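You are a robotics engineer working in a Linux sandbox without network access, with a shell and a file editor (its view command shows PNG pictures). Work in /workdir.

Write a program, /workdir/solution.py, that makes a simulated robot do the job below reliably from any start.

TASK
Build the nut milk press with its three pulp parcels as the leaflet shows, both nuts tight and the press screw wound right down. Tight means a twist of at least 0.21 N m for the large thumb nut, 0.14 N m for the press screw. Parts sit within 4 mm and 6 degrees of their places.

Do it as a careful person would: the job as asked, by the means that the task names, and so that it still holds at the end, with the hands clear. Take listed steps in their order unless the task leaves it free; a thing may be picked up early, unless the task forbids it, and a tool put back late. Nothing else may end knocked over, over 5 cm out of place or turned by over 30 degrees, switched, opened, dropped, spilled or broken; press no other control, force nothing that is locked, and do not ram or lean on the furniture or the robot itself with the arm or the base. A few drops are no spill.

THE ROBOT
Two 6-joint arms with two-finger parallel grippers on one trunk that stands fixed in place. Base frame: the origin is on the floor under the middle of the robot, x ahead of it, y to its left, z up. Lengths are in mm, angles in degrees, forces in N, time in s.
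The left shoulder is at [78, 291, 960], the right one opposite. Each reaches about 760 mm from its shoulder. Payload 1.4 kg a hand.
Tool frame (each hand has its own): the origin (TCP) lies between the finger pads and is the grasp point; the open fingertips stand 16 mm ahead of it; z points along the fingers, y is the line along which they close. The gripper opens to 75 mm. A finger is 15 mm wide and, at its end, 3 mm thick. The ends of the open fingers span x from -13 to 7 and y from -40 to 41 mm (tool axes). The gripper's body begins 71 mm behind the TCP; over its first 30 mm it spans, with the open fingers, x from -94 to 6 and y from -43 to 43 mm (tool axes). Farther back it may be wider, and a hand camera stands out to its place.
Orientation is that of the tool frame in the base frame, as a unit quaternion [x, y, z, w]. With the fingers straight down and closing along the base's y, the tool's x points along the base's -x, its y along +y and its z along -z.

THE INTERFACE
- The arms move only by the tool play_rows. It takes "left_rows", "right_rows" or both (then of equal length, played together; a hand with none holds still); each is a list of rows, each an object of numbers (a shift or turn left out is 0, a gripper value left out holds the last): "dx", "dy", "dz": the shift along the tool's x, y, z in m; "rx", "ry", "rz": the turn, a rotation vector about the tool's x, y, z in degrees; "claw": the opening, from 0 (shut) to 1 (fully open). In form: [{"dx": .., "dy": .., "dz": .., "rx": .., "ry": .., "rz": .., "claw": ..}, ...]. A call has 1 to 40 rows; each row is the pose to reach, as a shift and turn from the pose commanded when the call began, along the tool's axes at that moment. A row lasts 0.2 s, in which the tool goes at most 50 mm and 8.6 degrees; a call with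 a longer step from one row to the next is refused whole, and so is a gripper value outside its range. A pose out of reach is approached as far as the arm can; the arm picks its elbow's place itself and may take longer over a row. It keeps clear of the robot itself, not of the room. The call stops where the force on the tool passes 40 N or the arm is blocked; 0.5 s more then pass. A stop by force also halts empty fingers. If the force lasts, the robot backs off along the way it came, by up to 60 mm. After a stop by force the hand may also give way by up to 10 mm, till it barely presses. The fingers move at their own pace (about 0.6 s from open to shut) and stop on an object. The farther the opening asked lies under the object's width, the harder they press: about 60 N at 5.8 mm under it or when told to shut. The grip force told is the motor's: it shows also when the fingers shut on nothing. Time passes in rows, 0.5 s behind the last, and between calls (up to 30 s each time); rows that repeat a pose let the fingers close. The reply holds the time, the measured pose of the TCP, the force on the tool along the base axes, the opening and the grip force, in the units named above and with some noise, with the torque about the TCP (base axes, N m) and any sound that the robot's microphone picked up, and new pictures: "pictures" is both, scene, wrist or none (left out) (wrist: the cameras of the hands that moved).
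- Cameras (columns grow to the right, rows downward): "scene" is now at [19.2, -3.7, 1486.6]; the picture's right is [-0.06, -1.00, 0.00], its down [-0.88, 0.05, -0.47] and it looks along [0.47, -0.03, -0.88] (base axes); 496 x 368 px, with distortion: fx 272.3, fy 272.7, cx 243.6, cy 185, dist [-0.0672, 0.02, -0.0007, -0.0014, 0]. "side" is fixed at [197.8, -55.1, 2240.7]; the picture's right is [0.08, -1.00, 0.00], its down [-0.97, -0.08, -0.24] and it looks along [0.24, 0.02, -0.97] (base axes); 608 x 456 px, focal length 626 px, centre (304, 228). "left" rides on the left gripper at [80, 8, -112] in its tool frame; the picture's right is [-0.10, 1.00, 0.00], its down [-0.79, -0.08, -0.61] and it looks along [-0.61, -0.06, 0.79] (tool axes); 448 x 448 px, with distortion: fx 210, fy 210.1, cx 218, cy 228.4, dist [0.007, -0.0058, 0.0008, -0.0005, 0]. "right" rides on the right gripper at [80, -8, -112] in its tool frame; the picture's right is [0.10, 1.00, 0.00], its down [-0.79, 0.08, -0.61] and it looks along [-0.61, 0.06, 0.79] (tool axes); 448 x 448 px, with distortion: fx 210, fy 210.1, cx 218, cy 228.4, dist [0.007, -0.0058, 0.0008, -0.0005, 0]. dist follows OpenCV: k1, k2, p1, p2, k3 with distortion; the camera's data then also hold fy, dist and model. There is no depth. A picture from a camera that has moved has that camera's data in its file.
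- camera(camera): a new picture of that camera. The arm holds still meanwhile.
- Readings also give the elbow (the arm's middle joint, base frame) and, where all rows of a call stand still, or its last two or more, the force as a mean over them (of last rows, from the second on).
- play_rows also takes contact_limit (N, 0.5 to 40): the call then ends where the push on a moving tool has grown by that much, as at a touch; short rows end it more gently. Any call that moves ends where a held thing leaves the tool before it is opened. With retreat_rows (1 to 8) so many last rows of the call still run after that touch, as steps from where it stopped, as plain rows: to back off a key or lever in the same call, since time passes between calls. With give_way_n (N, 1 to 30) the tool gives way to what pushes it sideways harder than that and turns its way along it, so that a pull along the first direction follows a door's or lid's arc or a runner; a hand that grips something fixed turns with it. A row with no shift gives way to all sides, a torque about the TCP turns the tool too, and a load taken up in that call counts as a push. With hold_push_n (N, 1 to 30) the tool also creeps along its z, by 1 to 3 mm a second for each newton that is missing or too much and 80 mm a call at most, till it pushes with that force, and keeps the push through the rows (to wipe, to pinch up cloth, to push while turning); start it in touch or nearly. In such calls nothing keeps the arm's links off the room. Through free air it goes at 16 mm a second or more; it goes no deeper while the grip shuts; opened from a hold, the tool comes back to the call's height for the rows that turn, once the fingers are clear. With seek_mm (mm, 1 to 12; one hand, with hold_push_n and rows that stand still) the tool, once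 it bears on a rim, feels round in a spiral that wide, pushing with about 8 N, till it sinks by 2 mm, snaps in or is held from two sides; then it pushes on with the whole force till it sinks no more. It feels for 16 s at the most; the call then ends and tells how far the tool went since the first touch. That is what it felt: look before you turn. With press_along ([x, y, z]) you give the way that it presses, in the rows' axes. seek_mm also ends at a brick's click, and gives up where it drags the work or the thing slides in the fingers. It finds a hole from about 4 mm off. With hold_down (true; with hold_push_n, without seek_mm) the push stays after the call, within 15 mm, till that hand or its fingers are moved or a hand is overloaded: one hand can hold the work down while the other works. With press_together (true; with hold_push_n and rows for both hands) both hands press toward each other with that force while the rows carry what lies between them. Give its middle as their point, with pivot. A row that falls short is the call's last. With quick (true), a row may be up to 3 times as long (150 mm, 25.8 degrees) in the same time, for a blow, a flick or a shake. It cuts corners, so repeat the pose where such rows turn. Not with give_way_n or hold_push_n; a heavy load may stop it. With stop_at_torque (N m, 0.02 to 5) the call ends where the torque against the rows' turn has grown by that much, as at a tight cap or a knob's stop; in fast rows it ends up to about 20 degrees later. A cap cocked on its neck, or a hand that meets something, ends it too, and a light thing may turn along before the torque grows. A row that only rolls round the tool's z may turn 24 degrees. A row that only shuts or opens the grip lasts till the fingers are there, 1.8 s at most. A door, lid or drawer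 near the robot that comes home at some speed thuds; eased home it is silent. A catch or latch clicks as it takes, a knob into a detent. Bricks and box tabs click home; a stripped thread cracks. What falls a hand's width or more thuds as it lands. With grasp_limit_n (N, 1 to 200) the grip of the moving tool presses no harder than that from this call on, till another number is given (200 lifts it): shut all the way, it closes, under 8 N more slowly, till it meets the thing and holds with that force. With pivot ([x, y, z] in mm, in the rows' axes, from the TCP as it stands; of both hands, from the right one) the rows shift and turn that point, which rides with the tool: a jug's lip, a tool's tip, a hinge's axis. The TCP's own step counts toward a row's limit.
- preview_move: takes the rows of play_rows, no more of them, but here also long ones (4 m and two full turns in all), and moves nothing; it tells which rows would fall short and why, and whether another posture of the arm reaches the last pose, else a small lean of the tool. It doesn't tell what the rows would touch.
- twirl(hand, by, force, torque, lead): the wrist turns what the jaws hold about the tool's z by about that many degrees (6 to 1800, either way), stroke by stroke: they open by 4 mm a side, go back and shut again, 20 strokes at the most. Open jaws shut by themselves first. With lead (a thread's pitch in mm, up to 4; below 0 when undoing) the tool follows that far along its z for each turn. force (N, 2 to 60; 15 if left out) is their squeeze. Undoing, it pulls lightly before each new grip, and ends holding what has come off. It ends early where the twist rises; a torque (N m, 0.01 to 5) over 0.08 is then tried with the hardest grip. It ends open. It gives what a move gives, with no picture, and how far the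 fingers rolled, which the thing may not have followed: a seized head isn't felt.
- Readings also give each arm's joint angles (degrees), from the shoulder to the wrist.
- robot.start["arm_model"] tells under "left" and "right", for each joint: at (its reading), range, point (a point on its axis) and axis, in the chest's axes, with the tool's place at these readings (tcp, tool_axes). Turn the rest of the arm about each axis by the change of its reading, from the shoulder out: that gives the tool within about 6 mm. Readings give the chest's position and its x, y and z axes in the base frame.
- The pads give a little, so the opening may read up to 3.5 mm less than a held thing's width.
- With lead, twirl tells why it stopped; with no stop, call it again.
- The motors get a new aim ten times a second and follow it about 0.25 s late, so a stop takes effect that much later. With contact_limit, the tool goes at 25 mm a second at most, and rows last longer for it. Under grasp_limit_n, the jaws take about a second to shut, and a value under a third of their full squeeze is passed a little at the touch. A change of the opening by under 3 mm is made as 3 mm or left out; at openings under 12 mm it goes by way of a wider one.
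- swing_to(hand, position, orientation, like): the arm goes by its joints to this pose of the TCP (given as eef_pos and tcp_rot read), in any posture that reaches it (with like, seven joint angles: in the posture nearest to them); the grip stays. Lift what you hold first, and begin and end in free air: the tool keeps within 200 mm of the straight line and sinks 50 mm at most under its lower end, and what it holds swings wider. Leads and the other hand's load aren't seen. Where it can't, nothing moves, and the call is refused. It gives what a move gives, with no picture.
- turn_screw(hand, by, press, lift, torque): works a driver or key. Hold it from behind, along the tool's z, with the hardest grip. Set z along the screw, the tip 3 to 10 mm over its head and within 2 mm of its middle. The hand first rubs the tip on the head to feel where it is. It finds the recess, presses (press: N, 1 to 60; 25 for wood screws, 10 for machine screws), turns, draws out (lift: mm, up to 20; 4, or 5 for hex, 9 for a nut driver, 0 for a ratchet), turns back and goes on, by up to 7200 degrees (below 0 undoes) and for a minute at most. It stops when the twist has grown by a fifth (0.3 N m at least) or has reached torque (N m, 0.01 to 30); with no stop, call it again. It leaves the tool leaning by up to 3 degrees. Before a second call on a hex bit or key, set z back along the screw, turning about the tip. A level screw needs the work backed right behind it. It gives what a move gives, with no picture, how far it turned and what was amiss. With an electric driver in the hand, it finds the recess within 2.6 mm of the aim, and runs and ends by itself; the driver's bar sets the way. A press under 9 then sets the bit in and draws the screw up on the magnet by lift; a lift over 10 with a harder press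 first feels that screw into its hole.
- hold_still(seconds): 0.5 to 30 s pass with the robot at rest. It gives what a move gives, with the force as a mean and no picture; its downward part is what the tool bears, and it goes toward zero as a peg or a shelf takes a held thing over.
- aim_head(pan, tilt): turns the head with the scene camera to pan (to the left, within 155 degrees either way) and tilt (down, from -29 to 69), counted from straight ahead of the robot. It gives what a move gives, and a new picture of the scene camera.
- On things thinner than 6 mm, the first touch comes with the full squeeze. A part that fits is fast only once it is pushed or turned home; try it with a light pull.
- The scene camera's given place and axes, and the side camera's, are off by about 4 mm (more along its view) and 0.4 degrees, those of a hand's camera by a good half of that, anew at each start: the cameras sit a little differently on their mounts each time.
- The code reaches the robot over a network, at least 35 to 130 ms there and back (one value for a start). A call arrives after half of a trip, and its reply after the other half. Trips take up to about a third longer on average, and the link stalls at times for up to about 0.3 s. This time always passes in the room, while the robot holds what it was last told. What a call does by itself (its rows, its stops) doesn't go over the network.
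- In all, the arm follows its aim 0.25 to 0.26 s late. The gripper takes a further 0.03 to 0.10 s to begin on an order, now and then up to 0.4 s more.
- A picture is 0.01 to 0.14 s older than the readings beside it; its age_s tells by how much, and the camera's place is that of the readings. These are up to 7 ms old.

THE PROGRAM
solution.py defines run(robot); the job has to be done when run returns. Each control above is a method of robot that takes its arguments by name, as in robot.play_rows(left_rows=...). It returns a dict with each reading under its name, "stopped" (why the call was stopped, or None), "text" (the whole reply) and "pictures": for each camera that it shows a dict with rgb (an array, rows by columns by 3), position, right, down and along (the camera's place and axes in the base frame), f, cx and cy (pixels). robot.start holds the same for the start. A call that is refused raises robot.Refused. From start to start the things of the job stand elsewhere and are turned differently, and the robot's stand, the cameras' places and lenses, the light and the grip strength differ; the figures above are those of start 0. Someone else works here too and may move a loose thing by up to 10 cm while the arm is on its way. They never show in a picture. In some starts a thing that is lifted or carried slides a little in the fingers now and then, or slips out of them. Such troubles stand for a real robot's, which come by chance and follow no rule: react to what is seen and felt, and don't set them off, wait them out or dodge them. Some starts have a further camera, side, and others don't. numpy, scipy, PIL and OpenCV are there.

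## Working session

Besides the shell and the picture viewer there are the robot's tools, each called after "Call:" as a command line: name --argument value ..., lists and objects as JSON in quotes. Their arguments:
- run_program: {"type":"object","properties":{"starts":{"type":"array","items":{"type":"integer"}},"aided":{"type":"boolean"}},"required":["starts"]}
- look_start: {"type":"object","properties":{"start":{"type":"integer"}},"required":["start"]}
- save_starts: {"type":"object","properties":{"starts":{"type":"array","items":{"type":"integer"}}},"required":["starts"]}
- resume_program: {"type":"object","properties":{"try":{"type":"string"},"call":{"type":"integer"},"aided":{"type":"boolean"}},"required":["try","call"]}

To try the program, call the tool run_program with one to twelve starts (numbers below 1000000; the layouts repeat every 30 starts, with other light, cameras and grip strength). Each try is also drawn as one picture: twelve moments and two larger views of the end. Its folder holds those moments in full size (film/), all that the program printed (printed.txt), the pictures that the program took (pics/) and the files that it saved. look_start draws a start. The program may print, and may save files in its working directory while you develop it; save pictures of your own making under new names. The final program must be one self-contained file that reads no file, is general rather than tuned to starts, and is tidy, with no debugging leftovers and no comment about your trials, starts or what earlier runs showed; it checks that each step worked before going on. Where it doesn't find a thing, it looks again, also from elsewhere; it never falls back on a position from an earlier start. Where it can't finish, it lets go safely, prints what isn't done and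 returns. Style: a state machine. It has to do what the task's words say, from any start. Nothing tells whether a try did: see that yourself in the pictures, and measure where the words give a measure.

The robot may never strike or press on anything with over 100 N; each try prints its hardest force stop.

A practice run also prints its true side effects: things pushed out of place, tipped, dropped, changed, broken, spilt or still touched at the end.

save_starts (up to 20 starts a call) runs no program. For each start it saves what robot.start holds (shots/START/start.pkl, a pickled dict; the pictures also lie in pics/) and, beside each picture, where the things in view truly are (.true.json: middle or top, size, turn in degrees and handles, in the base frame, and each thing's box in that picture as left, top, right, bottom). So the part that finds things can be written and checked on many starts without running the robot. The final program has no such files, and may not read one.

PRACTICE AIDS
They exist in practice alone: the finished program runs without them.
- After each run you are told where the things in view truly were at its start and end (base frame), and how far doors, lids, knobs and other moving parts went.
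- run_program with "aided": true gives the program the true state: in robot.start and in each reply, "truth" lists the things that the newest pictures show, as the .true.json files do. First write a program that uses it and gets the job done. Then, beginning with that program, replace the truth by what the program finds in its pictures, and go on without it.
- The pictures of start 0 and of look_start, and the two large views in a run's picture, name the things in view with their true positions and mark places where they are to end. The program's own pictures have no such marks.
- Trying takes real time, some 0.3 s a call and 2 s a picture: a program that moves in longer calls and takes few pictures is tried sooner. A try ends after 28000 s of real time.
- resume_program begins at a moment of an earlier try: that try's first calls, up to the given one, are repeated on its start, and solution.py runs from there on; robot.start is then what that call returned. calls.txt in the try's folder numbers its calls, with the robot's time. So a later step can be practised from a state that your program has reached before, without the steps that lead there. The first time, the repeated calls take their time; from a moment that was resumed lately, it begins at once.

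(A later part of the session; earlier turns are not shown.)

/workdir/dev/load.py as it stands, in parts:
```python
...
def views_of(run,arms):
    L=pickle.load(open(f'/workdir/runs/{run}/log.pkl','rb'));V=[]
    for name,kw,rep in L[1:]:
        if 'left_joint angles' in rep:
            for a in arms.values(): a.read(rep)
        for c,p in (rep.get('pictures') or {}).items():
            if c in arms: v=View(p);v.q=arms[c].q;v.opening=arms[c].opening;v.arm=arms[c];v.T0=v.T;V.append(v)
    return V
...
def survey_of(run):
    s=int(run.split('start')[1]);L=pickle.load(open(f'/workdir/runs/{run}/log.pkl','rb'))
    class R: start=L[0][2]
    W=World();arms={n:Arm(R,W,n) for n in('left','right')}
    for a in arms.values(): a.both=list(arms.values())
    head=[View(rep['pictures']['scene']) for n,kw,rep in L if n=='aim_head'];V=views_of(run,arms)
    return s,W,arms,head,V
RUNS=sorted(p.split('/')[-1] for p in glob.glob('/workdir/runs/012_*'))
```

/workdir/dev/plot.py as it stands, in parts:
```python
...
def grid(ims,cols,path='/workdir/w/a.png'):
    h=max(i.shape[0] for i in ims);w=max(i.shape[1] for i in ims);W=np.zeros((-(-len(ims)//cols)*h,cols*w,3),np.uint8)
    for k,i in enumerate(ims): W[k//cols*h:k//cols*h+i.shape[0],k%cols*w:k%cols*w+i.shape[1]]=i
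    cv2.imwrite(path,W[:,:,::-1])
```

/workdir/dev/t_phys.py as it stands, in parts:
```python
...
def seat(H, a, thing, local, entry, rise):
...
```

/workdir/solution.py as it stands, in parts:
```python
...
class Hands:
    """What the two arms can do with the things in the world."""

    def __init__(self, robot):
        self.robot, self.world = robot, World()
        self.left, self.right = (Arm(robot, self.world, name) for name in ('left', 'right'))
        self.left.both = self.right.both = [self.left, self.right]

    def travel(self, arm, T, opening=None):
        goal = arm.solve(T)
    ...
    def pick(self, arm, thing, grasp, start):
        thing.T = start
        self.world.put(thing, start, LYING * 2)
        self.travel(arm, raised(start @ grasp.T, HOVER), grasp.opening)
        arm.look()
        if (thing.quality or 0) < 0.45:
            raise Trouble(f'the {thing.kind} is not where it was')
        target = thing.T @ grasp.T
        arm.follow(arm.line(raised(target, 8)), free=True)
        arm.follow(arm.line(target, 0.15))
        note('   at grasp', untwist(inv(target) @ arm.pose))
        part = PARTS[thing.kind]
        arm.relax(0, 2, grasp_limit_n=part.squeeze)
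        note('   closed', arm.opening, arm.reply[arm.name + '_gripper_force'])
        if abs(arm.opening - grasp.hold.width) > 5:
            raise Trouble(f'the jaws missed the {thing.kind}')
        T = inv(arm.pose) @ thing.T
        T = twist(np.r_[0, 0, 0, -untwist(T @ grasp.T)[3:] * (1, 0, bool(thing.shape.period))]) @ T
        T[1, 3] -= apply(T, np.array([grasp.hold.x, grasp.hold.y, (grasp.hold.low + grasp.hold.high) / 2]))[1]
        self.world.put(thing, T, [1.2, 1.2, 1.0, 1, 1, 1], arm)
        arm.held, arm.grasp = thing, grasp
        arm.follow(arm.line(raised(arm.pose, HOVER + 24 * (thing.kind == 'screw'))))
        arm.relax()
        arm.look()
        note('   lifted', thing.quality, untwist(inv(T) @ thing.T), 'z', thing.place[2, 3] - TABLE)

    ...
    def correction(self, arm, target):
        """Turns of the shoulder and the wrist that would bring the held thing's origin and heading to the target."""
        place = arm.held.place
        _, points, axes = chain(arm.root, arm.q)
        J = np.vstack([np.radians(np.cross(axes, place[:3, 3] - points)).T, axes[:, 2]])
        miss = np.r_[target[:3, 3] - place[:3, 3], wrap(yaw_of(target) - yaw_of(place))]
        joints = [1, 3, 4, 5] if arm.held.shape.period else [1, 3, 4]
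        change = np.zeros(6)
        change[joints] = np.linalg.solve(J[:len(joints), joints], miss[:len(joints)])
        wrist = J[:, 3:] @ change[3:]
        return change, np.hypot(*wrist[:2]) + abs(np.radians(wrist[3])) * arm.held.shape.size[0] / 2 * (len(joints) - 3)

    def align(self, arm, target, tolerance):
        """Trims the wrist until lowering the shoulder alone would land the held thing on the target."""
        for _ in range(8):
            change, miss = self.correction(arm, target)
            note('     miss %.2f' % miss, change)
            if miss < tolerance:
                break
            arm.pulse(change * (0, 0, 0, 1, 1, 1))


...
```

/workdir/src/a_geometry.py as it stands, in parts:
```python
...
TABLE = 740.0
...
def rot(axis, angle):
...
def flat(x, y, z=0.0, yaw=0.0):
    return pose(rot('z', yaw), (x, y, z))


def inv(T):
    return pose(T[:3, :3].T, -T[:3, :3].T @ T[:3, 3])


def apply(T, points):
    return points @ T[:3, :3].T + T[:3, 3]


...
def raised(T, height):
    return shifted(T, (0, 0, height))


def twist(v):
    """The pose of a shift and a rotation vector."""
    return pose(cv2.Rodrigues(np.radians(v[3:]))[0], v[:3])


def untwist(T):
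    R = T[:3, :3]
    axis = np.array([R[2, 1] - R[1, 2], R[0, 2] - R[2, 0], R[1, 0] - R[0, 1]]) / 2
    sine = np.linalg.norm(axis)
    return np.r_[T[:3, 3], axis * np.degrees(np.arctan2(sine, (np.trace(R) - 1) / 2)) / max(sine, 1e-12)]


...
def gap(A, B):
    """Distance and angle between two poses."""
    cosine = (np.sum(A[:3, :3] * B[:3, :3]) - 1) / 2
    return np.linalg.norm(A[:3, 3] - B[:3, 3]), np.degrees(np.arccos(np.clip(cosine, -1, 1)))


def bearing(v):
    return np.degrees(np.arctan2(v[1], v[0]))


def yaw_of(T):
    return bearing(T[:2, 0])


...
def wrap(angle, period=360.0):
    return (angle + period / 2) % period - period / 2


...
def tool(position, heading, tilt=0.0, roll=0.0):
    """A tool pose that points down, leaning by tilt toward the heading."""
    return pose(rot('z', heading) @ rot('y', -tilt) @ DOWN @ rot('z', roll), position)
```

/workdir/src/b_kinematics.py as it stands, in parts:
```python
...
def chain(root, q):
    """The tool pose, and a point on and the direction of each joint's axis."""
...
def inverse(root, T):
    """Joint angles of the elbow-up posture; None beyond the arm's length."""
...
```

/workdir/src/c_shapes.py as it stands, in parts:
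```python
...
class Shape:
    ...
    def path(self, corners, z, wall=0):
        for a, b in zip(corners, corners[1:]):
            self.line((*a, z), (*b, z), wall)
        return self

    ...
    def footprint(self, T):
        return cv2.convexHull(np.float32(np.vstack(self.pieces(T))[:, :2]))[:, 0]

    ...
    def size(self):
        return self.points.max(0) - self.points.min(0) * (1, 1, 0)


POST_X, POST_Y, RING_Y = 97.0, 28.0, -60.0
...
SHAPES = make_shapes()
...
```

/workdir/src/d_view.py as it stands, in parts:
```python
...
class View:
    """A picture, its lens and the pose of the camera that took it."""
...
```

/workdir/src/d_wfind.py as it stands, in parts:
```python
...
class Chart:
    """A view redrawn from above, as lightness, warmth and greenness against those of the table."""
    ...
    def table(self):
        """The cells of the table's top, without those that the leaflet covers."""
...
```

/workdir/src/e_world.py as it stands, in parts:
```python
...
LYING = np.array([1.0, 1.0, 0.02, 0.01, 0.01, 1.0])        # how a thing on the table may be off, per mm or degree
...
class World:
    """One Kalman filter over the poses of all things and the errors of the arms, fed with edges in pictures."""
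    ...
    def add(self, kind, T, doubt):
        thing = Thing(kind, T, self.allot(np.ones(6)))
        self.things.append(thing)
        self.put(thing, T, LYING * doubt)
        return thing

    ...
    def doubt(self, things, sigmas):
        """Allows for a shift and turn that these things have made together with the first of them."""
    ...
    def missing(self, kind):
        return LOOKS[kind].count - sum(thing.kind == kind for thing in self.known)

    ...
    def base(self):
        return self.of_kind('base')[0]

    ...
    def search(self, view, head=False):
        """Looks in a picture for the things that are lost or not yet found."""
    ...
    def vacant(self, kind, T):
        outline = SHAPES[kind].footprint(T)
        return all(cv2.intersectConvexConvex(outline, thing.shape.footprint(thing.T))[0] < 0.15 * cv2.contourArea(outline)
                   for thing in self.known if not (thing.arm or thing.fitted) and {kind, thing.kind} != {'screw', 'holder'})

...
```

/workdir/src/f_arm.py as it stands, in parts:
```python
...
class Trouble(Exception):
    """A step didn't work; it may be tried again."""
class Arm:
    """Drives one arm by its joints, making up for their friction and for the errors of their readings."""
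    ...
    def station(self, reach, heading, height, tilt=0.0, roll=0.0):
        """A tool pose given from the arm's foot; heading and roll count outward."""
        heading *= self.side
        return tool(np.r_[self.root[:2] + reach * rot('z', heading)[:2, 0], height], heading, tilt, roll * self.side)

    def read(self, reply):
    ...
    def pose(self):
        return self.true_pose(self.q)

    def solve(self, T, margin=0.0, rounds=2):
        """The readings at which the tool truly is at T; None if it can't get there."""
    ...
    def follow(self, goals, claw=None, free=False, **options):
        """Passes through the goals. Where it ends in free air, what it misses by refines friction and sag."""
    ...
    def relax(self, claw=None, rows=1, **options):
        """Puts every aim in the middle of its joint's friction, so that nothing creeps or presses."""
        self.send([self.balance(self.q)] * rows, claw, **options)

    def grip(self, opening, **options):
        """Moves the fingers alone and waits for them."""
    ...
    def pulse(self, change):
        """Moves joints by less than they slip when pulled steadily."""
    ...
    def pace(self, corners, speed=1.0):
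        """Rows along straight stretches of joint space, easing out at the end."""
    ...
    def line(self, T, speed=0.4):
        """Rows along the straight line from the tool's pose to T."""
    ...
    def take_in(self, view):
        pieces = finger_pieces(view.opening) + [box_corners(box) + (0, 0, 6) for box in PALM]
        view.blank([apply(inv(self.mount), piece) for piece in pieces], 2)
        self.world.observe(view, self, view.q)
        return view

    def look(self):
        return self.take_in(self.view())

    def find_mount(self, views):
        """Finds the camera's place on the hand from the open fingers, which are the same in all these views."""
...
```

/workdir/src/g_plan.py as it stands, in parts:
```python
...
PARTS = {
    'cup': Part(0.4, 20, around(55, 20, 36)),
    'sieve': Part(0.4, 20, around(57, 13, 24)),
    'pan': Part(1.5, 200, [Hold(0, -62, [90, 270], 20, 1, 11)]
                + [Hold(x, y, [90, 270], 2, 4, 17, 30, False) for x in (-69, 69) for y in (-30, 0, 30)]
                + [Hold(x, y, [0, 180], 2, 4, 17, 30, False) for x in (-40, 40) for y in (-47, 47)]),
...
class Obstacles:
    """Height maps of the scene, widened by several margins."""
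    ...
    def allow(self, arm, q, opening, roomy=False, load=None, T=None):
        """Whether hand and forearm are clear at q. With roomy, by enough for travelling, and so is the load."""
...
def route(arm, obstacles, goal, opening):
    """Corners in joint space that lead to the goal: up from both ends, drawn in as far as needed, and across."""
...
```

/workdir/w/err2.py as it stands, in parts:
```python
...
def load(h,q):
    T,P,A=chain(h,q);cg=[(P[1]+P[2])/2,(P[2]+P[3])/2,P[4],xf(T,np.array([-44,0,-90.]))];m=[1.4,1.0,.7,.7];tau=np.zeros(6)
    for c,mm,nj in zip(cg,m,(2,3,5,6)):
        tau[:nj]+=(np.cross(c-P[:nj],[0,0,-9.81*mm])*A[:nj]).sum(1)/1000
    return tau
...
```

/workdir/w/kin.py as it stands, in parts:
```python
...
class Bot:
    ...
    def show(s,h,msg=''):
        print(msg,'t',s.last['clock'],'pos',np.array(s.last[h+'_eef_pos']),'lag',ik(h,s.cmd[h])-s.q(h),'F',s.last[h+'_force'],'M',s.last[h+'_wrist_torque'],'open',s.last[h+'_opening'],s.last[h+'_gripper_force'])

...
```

```bash
cd /workdir && cat > src/h_skills.py <<'EOF'


# ------------------------------------------------------------------ looking, picking and placing

HOVER = 40.0
SURVEY = [(230, -8, 985, 0, 0), (440, -30, 1030, 22, 0), (260, -40, 985, 0, 20),
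          (440, 0, 1030, 22, -15), (230, 35, 985, 0, -20), (440, 32, 1030, 22, 15)]


def note(*words):
    print(*words, flush=True)


class Hands:
    """What the two arms can do with the things in the world."""

    def __init__(self, robot):
        self.robot, self.world = robot, World()
        self.left, self.right = self.arms = [Arm(robot, self.world, name) for name in ('left', 'right')]
        self.left.both = self.right.both = self.arms

    def park(self, arm):
        rest = inverse(arm.root, arm.station(230, 75, 1030, 10))
        if np.abs(arm.q - rest).max() > 6:
            arm.follow(arm.pace(route(arm, Obstacles(self.world), rest, 75)), 75, free=True)

    def travel(self, arm, T, opening=None):
        goal = arm.solve(T)
        if goal is None:
            raise Trouble(f'out of the {arm.name} arm\'s reach')
        self.park(self.right if arm is self.left else self.left)
        corners = route(arm, Obstacles(self.world), goal, max(arm.opening, opening or 0))
        arm.follow(arm.pace(corners), opening, free=True)

    def overview(self, pan=12, also=()):
        """Checks with the head's camera where the loose things lie, and looks for those that are missing."""
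        for arm in self.arms:
            self.park(arm)
        view = View(self.robot.aim_head(pan=pan, tilt=55)['pictures']['scene'])
        unsure = [thing for thing in self.world.known if not thing.fitted and thing.kind not in ('base', 'holder')] + list(also)
        for thing in unsure:
            thing.lost = True
        self.world.search(view, head=True)
        for thing in unsure:
            thing.lost &= not self.world.vacant(thing.kind, thing.T)

    def survey(self, arm, turn=0):
        """Looks over the arm's side of the table; this also calibrates the arm."""
        views = []
        for reach, heading, height, tilt, roll in SURVEY:
            self.travel(arm, arm.station(reach, heading + turn, height, tilt, roll), 75)
            views.append(arm.view())
        if not arm.calibrated:
            arm.find_mount(views)
        for view in views:
            self.world.search(arm.take_in(view))

    def confirm(self, arm, thing):
        """Makes sure from close by that the thing is where it is believed to be."""
        self.world.doubt([thing], LYING * [1.5, 1.5, 1, 1, 1, 1.0 * bool(thing.shape.period)])
        view = arm.look()
        before, quality = thing.T, thing.quality or 0
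        thing.lost = True
        self.world.search(view)
        trace('   confirm', thing.kind, quality, thing.lost, gap(before, thing.T))
        if thing.lost and quality > 0.62:
            thing.lost = False
        if thing.lost or gap(before, thing.T)[0] > 15:
            raise Trouble(f'the {thing.kind} has been moved')
        if thing.T is not before:
            arm.look()

    def pick(self, arm, thing, grasp, start):
        self.world.put(thing, start, LYING * 1.5)
        self.travel(arm, raised(start @ grasp.T, HOVER), grasp.opening)
        self.confirm(arm, thing)
        target = thing.T @ grasp.T
        arm.follow(arm.line(raised(target, thing.shape.size[2] - grasp.hold.low + 4)), free=True)
        arm.follow(arm.line(target, 0.15))
        trace('   at grasp', untwist(inv(target) @ arm.pose))
        arm.relax()
        arm.grip(0, grasp_limit_n=PARTS[thing.kind].squeeze)
        trace('   closed', arm.opening, arm.reply[arm.name + '_gripper_force'])
        if abs(arm.opening - grasp.hold.width + 1) > 5:
            arm.grip(grasp.opening)
            raise Trouble(f'the jaws missed the {thing.kind}')
        T = inv(arm.pose) @ thing.T
        T = twist(np.r_[0, 0, 0, -untwist(T @ grasp.T)[3:] * (1, 0, bool(thing.shape.period))]) @ T
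        T[1, 3] -= apply(T, np.array([grasp.hold.x, grasp.hold.y, (grasp.hold.low + grasp.hold.high) / 2]))[1]
        self.world.put(thing, T, [1.0, 1.0, 0.8, 1, 1, 1], arm)
        arm.held, arm.grasp = thing, grasp
        arm.follow(arm.line(raised(arm.pose, HOVER)))
        self.inspect(arm)
        trace('   lifted', thing.quality, untwist(inv(T) @ thing.T), 'z', thing.place[2, 3] - TABLE)

    def inspect(self, arm):
        arm.relax()
        arm.look()

    def release(self, arm, rise):
        thing, grasp = arm.held, arm.grasp
        obstacles = Obstacles(self.world)
        opening = next((w for w in np.arange(grasp.opening, grasp.hold.width + 9, -3) if obstacles.allow(arm, arm.q, w)), grasp.hold.width + 9)
        self.world.put(thing, thing.place, [1.2, 1.2, 1.2, 1.2, 1.2, 1.2])
        arm.held = None
        arm.relax()
        arm.grip(opening)
        arm.follow(arm.line(raised(arm.pose, 12), 0.2))
        arm.follow(arm.line(raised(arm.pose, rise - 12)), grasp.opening)
        arm.look()

    def put(self, arm, target):
        """Sets the held thing down on the table."""
        thing = arm.held
        self.travel(arm, raised(target @ inv(thing.T), HOVER))
        self.inspect(arm)
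        arm.follow(arm.line(raised(target @ inv(thing.T), 6)), free=True)
        arm.follow(arm.line(raised(target @ inv(thing.T), -4), 0.15))
        trace('   put', untwist(inv(target) @ thing.place))
        self.release(arm, HOVER)
        self.world.put(thing, flat(*thing.T[:2, 3], TABLE, yaw_of(thing.T)), LYING * 1.5)

    def correction(self, arm, target):
        """Turns of the shoulder and the wrist that would bring the held thing's origin and heading to the target."""
        place = arm.held.place
        _, points, axes = chain(arm.root, arm.q)
        J = np.vstack([np.radians(np.cross(axes, place[:3, 3] - points)).T, axes[:, 2]])
        miss = np.r_[target[:3, 3] - place[:3, 3], wrap(yaw_of(target) - yaw_of(place))]
        joints = [1, 3, 4, 5] if arm.held.shape.period else [1, 3, 4]
        change = np.zeros(6)
        change[joints] = np.linalg.solve(J[:len(joints), joints], miss[:len(joints)])
        wrist = J[:, 3:] @ change[3:]
        return change, np.hypot(*wrist[:2]) + abs(np.radians(wrist[3])) * arm.held.shape.size[0] / 2 * (len(joints) - 3)

    def align(self, arm, target, tolerance):
        """Trims the wrist until lowering the shoulder alone would land the held thing on the target."""
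        misses = []
        for _ in range(8):
            change, miss = self.correction(arm, target)
            misses.append(miss)
            if miss < tolerance:
                break
            arm.pulse(change * (0, 0, 0, 1, 1, 1))
        trace('     align', np.array(misses))

    def standing_proud(self, thing, seat):
        """How high the highest point of the thing's underside is over its seat."""
        return apply(inv(seat) @ thing.place, thing.shape.points * (1, 1, 0))[:, 2].max()

    def thread(self, arm, seat, lip, tolerance):
        """Lowers the held thing past an edge that is lip above its seat; seat() gives the seat's newest pose."""
        thing, sink = arm.held, min(lip, 8)
        for attempt in range(8):
            arm.follow(arm.line(raised(seat() @ inv(thing.T), lip + 5), 0.25), free=True)
            for _ in range(2):
                self.inspect(arm)
                trace('   hover', thing.quality, self.world.base.quality, untwist(inv(seat()) @ thing.place))
                self.align(arm, raised(seat(), lip), tolerance)
            change = self.correction(arm, raised(seat(), lip - sink - 3))[0] * (0, 1, 0, 0, 0, 0)
            arm.follow([arm.q + change * share for share in (0.1, 0.25, 0.45, 0.7, 1)])
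            trace('   lowered', untwist(inv(seat()) @ thing.place), 'lip', lip, 'proud', self.standing_proud(thing, seat()))
            if thing.place[2, 3] - seat()[2, 3] < lip - min(lip / 2, 3.5):
                return
        raise Trouble(f'the {thing.kind} does not go in')
EOF
cat > src/i_haul.py <<'EOF'


# ------------------------------------------------------------------ bringing the base and far parts within reach

POSTS = np.array([[-POST_X, POST_Y, 0], [POST_X, POST_Y, 0]])
WORK_REACH = 345.0                      # from the left arm's foot to the middle between the posts
BASE_MIDDLE, BASE_GYRATION = np.array([0, 10.0, 0]), 130.0


def dragged(T, pin, goal, middle=BASE_MIDDLE, gyration=BASE_GYRATION):
    """The poses that a sliding thing goes through while a point of it is drawn straight to the goal."""
    start = apply(T, pin)[:2]
    n = int(np.linalg.norm(goal - start) / 15) + 1
    step, yaw, poses = (goal - start) / n, yaw_of(T), []
    for i in range(n):
        lever = rot('z', yaw) @ (pin - middle)
        yaw += np.degrees((lever[0] * step[1] - lever[1] * step[0]) / (gyration ** 2 + lever @ lever))
        poses.append(flat(*(start + (i + 1) * step), TABLE, yaw) @ flat(*-pin))
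    return poses


def under_base(poses, points, margin):
    """Which points the base covers at any of these poses."""
    poses = np.array(poses)
    local = np.einsum('nji,nkj->nki', poses[:, :2, :2], points[None, :, :2] - poses[:, None, :2, 3])
    return (np.linalg.norm(np.maximum(np.abs(local) - (120, 97.5), 0), axis=2) < margin).any(0)


class Site:
    """Plans how the left arm draws the base by its posts to where it can work on it."""

    def __init__(self, world, arm):
        self.world, self.root = world, arm.root[:2]
        self.edge = Chart.CORNER[0] + Chart.CELL * np.argmax(world.table.any(1))
        self.things = [thing for thing in world.known if thing not in world.press]
        outlines = [apply(thing.T, thing.shape.points[::len(thing.shape.points) // 30 + 1]) for thing in self.things]
        self.points = np.vstack(outlines)
        self.owners = np.repeat(np.arange(len(outlines)), [len(outline) for outline in outlines])

    def touched(self, poses, margin):
        return [self.things[i] for i in np.unique(self.owners[under_base(poses, self.points, margin)])]

    def fault(self, T):
        """How far from ideal the base stands at T; up to 1 will do."""
        posts = apply(T, POSTS)[:, :2] - self.root
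        return max((np.linalg.norm(posts, axis=1).max() - WORK_REACH - 14) / 30, (WORK_REACH - np.linalg.norm(posts.mean(0))) / 35,
                   abs(wrap(yaw_of(T) - bearing(posts.mean(0)) - 90, 180)) / 18, (self.edge + 60 - apply(T, BASE_MIDDLE)[0]) / 15, 0)

    def course(self, first, detour, goals):
        """Pulls, each a post and its waypoints, that bring the posts to the goals; and the poses on the way."""
        pulls, poses, post = [], [self.world.base.T], first
        while len(pulls) < 4 and (not pulls or self.fault(poses[-1]) > 0.6):
            waypoints = detour * (not pulls) + [goals[post]]
            for waypoint in waypoints:
                poses += dragged(poses[-1], POSTS[post], waypoint)
            pulls.append((post, waypoints))
            post = 1 - post
        return pulls, poses

    def plan(self):
        posts, courses = apply(self.world.base.T, POSTS)[:, :2], []
        for heading in range(-10, 50, 5):
            for side in (-90, 90):
                goal = flat(*self.root, 0, heading) @ flat(WORK_REACH, 0, 0, side) @ flat(0, -POST_Y)
                goal[0, 3] += max(0, self.edge + 70 - apply(goal, BASE_MIDDLE)[0])
                goals = apply(goal, POSTS)[:, :2]
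                if abs(wrap(yaw_of(goal) - yaw_of(self.world.base.T))) > 135:
                    continue
                for first in (0, 1):
                    ahead = goals[first] - posts[first]
                    detours = [[posts[first] + ahead * share] for share in ((0, 0.6), (0, 1), (0.3, 1))] if ahead[1] > 50 else []
                    for detour in [[]] + detours:
                        pulls, poses = self.course(first, detour, goals)
                        way = sum(gap(A, B)[0] for A, B in zip(poses, poses[1:]))
                        cost = len(pulls) + way / 150 + 4 * self.fault(poses[-1]) + 2 * (side > 0) + 0.2 * len(detour)
                        cost += max(0, np.linalg.norm(posts[first] - self.root) - 620) / 10
                        cost += sum({'holder': 3, 'screw': 5}.get(thing.kind, 0.7) for thing in self.touched(poses, 24))
                        cost += 50 * any(thing.kind == 'holder' for thing in self.touched(poses[3:] or poses, 10))
                        courses.append((cost, pulls, poses))
        return min(courses, key=lambda course: course[0])[1:]
EOF
cat > dev/t_x.py <<'EOF'
exec(open('/workdir/dev/load.py').read())
root=np.array([60,300,960.])
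for tilt,z in ((65,840),(58,850),(50,870)):
    print(tilt,*['%d:%s'%(r,'%.0f/%.0f/%.0f'%tuple(q[1:4]) if q is not None else '-') for r in (330,360,400,500,600,680,720) for q in [inverse(root,tool((60+r,300,z),0,tilt))]])
import os
ims=[]
for run in RUNS:
    s,W,arms,head,V=survey_of(run);f=f'/workdir/w/world_{s}.pkl'
    if not os.path.exists(f):
        W.search(head[0],True);pickle.dump(([(t.kind,t.T) for t in W.things],W.table),open(f,'wb'));W=survey_of(run)[1]
    th,W.table=pickle.load(open(f,'rb'))
    for k,T in th: W.add(k,T,1)
    t0=time.time();S=Site(W,arms['left']);pulls,poses=S.plan()
    print(s,'%.1fs'%(time.time()-t0),[(p,np.round(w).tolist()) for p,w in pulls],'%.2f'%S.fault(poses[-1]),[t.kind for t in S.touched(poses,24)])
    im=np.full((330,640,3),255,np.uint8);im[W.table]=200
    px=lambda P:np.int32((P-Chart.CORNER)[:,::-1]/2.5)
    for T in poses: cv2.polylines(im,[px(SHAPES['base'].footprint(T))],True,(150,150,255))
    cv2.polylines(im,[px(SHAPES['base'].footprint(poses[-1]))],True,(0,0,255),2)
    for t in W.things: cv2.polylines(im,[px(t.shape.footprint(t.T))],True,(255,0,0) if t.kind in('screw','holder') else (0,0,0))
    ims.append(im[:280,60:610][::-1,::-1])
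grid(ims,3)
EOF
python dev/t_x.py
```

```text
65 330:7/169/-61 360:12/162/-59 400:17/153/-55 500:31/128/-43 600:46/99/-29 680:61/67/-13 720:74/41/-0
58 330:-3/162/-38 360:4/156/-38 400:11/147/-36 500:28/122/-27 600:45/91/-14 680:63/55/3 720:-
50 330:-8/152/-14 360:-1/146/-15 400:7/137/-14 500:26/112/-7 600:45/79/6 680:73/25/31 720:-
33 2.8s [(0, [[611.0, 375.0], [332.0, 534.0]]), (1, [[414.0, 358.0]])] 0.43 ['bar', 'rack', 'board', 'rack', 'block']
35 2.5s [(0, [[567.0, 406.0], [351.0, 509.0]]), (1, [[417.0, 327.0]])] 0.39 ['rack', 'bar', 'rack', 'board']
38 2.4s [(1, [[551.0, 382.0], [332.0, 534.0]])] 0.07 ['rack', 'bar', 'board', 'rack']
39 1.4s [(0, [[544.0, 455.0], [310.0, 557.0]]), (1, [[407.0, 388.0]])] 0.26 ['rack', 'rack', 'board', 'bar']
40 3.9s [(0, [[649.0, 359.0], [351.0, 509.0]])] 0.02 ['pan', 'rack', 'rack', 'bar', 'board', 'cup']
45 2.6s [(0, [[705.0, 354.0], [408.0, 455.0]]), (1, [[442.0, 264.0]]), (0, [[408.0, 455.0]]), (1, [[442.0, 264.0]])] 0.82 ['pan', 'rack', 'board', 'rack', 'bar', 'block', 'sieve']
46 1.6s [(0, [[262.0, 596.0]])] 0.09 ['rack', 'bar', 'rack', 'cup']
47 3.4s [(1, [[607.0, 557.0], [310.0, 557.0]])] 0.44 ['rack', 'rack', 'bar', 'board']
48 1.8s [(0, [[247.0, 613.0]])] 0.32 ['rack', 'bar', 'rack']
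50 1.7s [(0, [[262.0, 596.0]])] 0.04 ['rack', 'rack', 'bar', 'block']
55 1.5s [(0, [[592.0, 455.0], [322.0, 557.0]]), (1, [[419.0, 388.0]])] 0.42 ['parcel', 'bar', 'rack', 'rack', 'board', 'block', 'cup', 'collar']
57 1.8s [(1, [[524.0, 420.0], [332.0, 534.0]])] 0.02 ['rack', 'bar', 'rack', 'board', 'block', 'holder']
```

View /workdir/w/a.png

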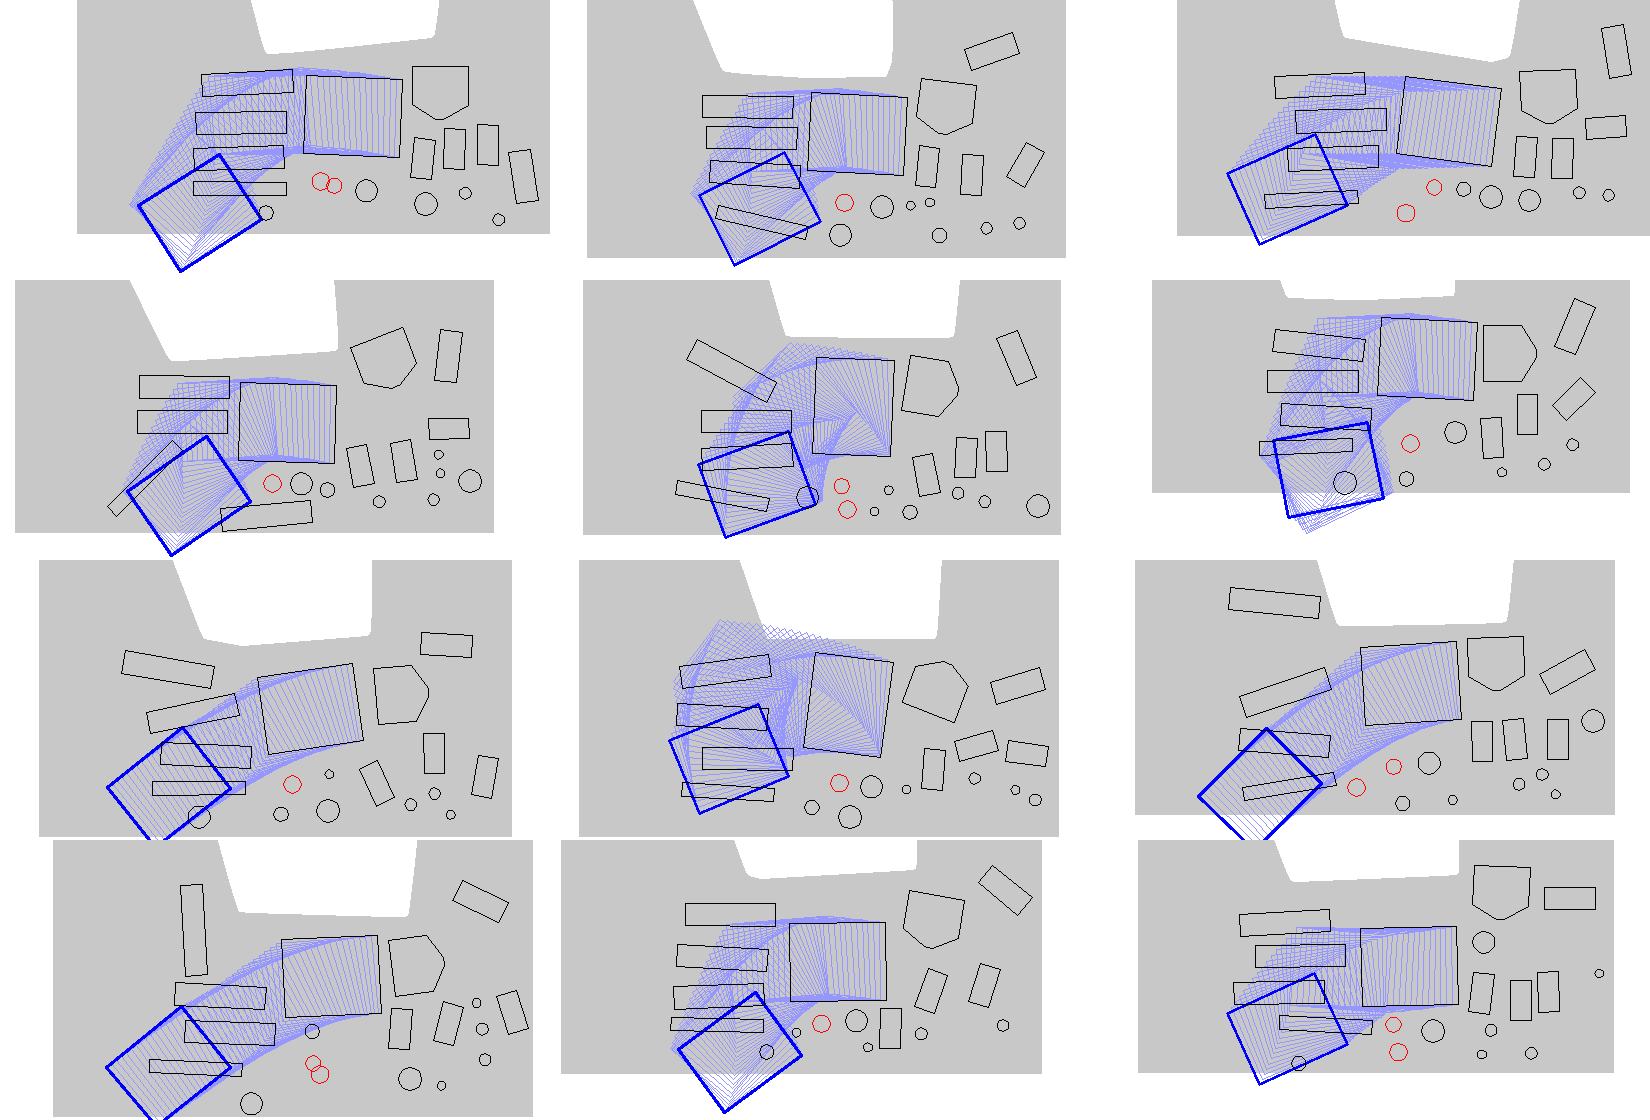

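```bash
cd /workdir && wc -l src/*.py dev/*.py && cat src/a_geometry.py src/b_kinematics.py
```

```text
   96 src/a_geometry.py
   64 src/b_kinematics.py
  180 src/c_shapes.py
  129 src/d_view.py
  140 src/d_wfind.py
  194 src/e_world.py
  230 src/f_arm.py
  213 src/g_plan.py
  164 src/h_skills.py
   80 src/i_haul.py
   38 dev/fing.py
   20 dev/harness.py
   38 dev/load.py
   18 dev/plot.py
   41 dev/servo0.py
   16 dev/t_back.py
   13 dev/t_back2.py
   24 dev/t_col.py
   15 dev/t_collect.py
   21 dev/t_det.py
   20 dev/t_ekf.py
   17 dev/t_fric.py
   46 dev/t_phys.py
   66 dev/t_survey.py
   21 dev/t_x.py
 1904 total
import cv2
import numpy as np

TABLE = 740.0


# ------------------------------------------------------------------ geometry (mm, degrees)

def pose(rotation, position):
    T = np.eye(4)
    T[:3, :3], T[:3, 3] = rotation, position
    return T


def rot(axis, angle):
    c, s = np.cos(np.radians(angle)), np.sin(np.radians(angle))
    if axis == 'x':
        return np.array([[1, 0, 0], [0, c, -s], [0, s, c]])
    if axis == 'y':
        return np.array([[c, 0, s], [0, 1, 0], [-s, 0, c]])
    return np.array([[c, -s, 0], [s, c, 0], [0, 0, 1]])


def flat(x, y, z=0.0, yaw=0.0):
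    return pose(rot('z', yaw), (x, y, z))


def inv(T):
    return pose(T[:3, :3].T, -T[:3, :3].T @ T[:3, 3])


def apply(T, points):
    return points @ T[:3, :3].T + T[:3, 3]


def shifted(T, shift):
    return pose(T[:3, :3], T[:3, 3] + shift)


def raised(T, height):
    return shifted(T, (0, 0, height))


def twist(v):
    """The pose of a shift and a rotation vector."""
    return pose(cv2.Rodrigues(np.radians(v[3:]))[0], v[:3])


def untwist(T):
    R = T[:3, :3]
    axis = np.array([R[2, 1] - R[1, 2], R[0, 2] - R[2, 0], R[1, 0] - R[0, 1]]) / 2
    sine = np.linalg.norm(axis)
    return np.r_[T[:3, 3], axis * np.degrees(np.arctan2(sine, (np.trace(R) - 1) / 2)) / max(sine, 1e-12)]


def between(A, B, share):
    v = untwist(inv(A) @ B)
    return A @ twist(v * share)


def gap(A, B):
    """Distance and angle between two poses."""
    cosine = (np.sum(A[:3, :3] * B[:3, :3]) - 1) / 2
    return np.linalg.norm(A[:3, 3] - B[:3, 3]), np.degrees(np.arccos(np.clip(cosine, -1, 1)))


def bearing(v):
    return np.degrees(np.arctan2(v[1], v[0]))


def yaw_of(T):
    return bearing(T[:2, 0])


def tilt_of(T):
    return np.degrees(np.arccos(np.clip(T[2, 2], -1, 1)))


def wrap(angle, period=360.0):
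    return (angle + period / 2) % period - period / 2


def quaternion(R):
    K = np.array([[R[0, 0] - R[1, 1] - R[2, 2], 0, 0, 0],
                  [R[0, 1] + R[1, 0], R[1, 1] - R[0, 0] - R[2, 2], 0, 0],
                  [R[0, 2] + R[2, 0], R[1, 2] + R[2, 1], R[2, 2] - R[0, 0] - R[1, 1], 0],
                  [R[2, 1] - R[1, 2], R[0, 2] - R[2, 0], R[1, 0] - R[0, 1], np.trace(R)]])
    return np.linalg.eigh(K)[1][:, -1]


DOWN = np.diag([-1.0, 1.0, -1.0])


def tool(position, heading, tilt=0.0, roll=0.0):
    """A tool pose that points down, leaning by tilt toward the heading."""
    return pose(rot('z', heading) @ rot('y', -tilt) @ DOWN @ rot('z', roll), position)


# ------------------------------------------------------------------ arm kinematics

UPPER_ARM, FOREARM, WRIST_LINK = 264.0, np.array([245.0, 0.0, 60.0]), 74.0
SHOULDER = np.array([20.0, 0.0, 0.0])
WRIST_TO_TCP = np.array([44.0, 0.0, 166.3])
JOINT_LOW = np.array([-135.0, -85, 24, -86, -86, -116])
JOINT_HIGH = np.array([135.0, 115, 172, 86, 86, 116])
STIFFNESS = np.radians([80.0, 80, 80, 10, 10, 10])            # N m per degree
FRICTION = np.array([0.35, 1.6, 1.0, 1.25, 1.15, 0.8])        # how far each joint trails its aim
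SAG = np.array([0.0, -0.25, -0.3, 0.0, 0.0, 0.0])
PLAY = np.array([0.11, 0, 0, 0, 0.05, 0])                     # half the slack between a motor and its link
STILL = np.array([0.03, 0.03, 0.03, 0.05, 0.06, 0.12])        # steps too small to bother a joint with


def chain(root, q):
    """The tool pose, and a point on and the direction of each joint's axis."""
    R = rot('z', q[0])
    points, axes = [root, root + R @ SHOULDER], [R[:, 2]] + 3 * [R[:, 1]]
    R = R @ rot('y', q[1])
    points.append(points[-1] + UPPER_ARM * R[:, 2])
    R = R @ rot('y', q[2] - 90)
    points.append(points[-1] + R @ FOREARM)
    R = R @ rot('y', q[3] - 90)
    points += 2 * [points[-1] - WRIST_LINK * R[:, 2]]
    axes.append(R[:, 0])
    R = R @ rot('x', q[4]) @ DOWN @ rot('z', q[5])
    axes.append(R[:, 2])
    return pose(R, points[-1] + R @ WRIST_TO_TCP), np.array(points), np.array(axes)


def forward(root, q):
    return chain(root, q)[0]


def jacobian(root, q):
    """Tool shift (m) and turn (rad) for one radian of each joint."""
    T, points, axes = chain(root, q)
    return np.vstack([np.cross(axes, T[:3, 3] - points).T / 1000, axes.T])


def inverse(root, T):
    """Joint angles of the elbow-up posture; None beyond the arm's length."""
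    wrist = T[:3, 3] - T[:3, :3] @ WRIST_TO_TCP - root
    swing = bearing(wrist)
    R = rot('z', -swing) @ T[:3, :3]
    side = np.degrees(np.arcsin(np.clip(R[1, 2], -1, 1)))
    pitch = np.degrees(np.arctan2(-R[0, 2], -R[2, 2]))
    roll = bearing(((rot('y', pitch) @ rot('x', side) @ DOWN).T @ R)[:, 0])
    out = np.hypot(wrist[0], wrist[1]) - SHOULDER[0] + WRIST_LINK * np.sin(np.radians(pitch))
    up = wrist[2] + WRIST_LINK * np.cos(np.radians(pitch))
    lower = np.linalg.norm(FOREARM)
    cosine = (out ** 2 + up ** 2 - UPPER_ARM ** 2 - lower ** 2) / (2 * UPPER_ARM * lower)
    if abs(cosine) > 1:
        return None
    bend = np.arccos(cosine)
    lift = np.degrees(np.arctan2(out, up) - np.arctan2(lower * np.sin(bend), UPPER_ARM + lower * cosine))
    elbow = np.degrees(bend + np.arctan2(FOREARM[2], FOREARM[0]))
    return np.array([swing, lift, elbow, pitch + 180 - lift - elbow, side, roll])


def within_limits(q, margin=0.0):
    return q is not None and (q >= JOINT_LOW + margin).all() and (q <= JOINT_HIGH - margin).all()
```

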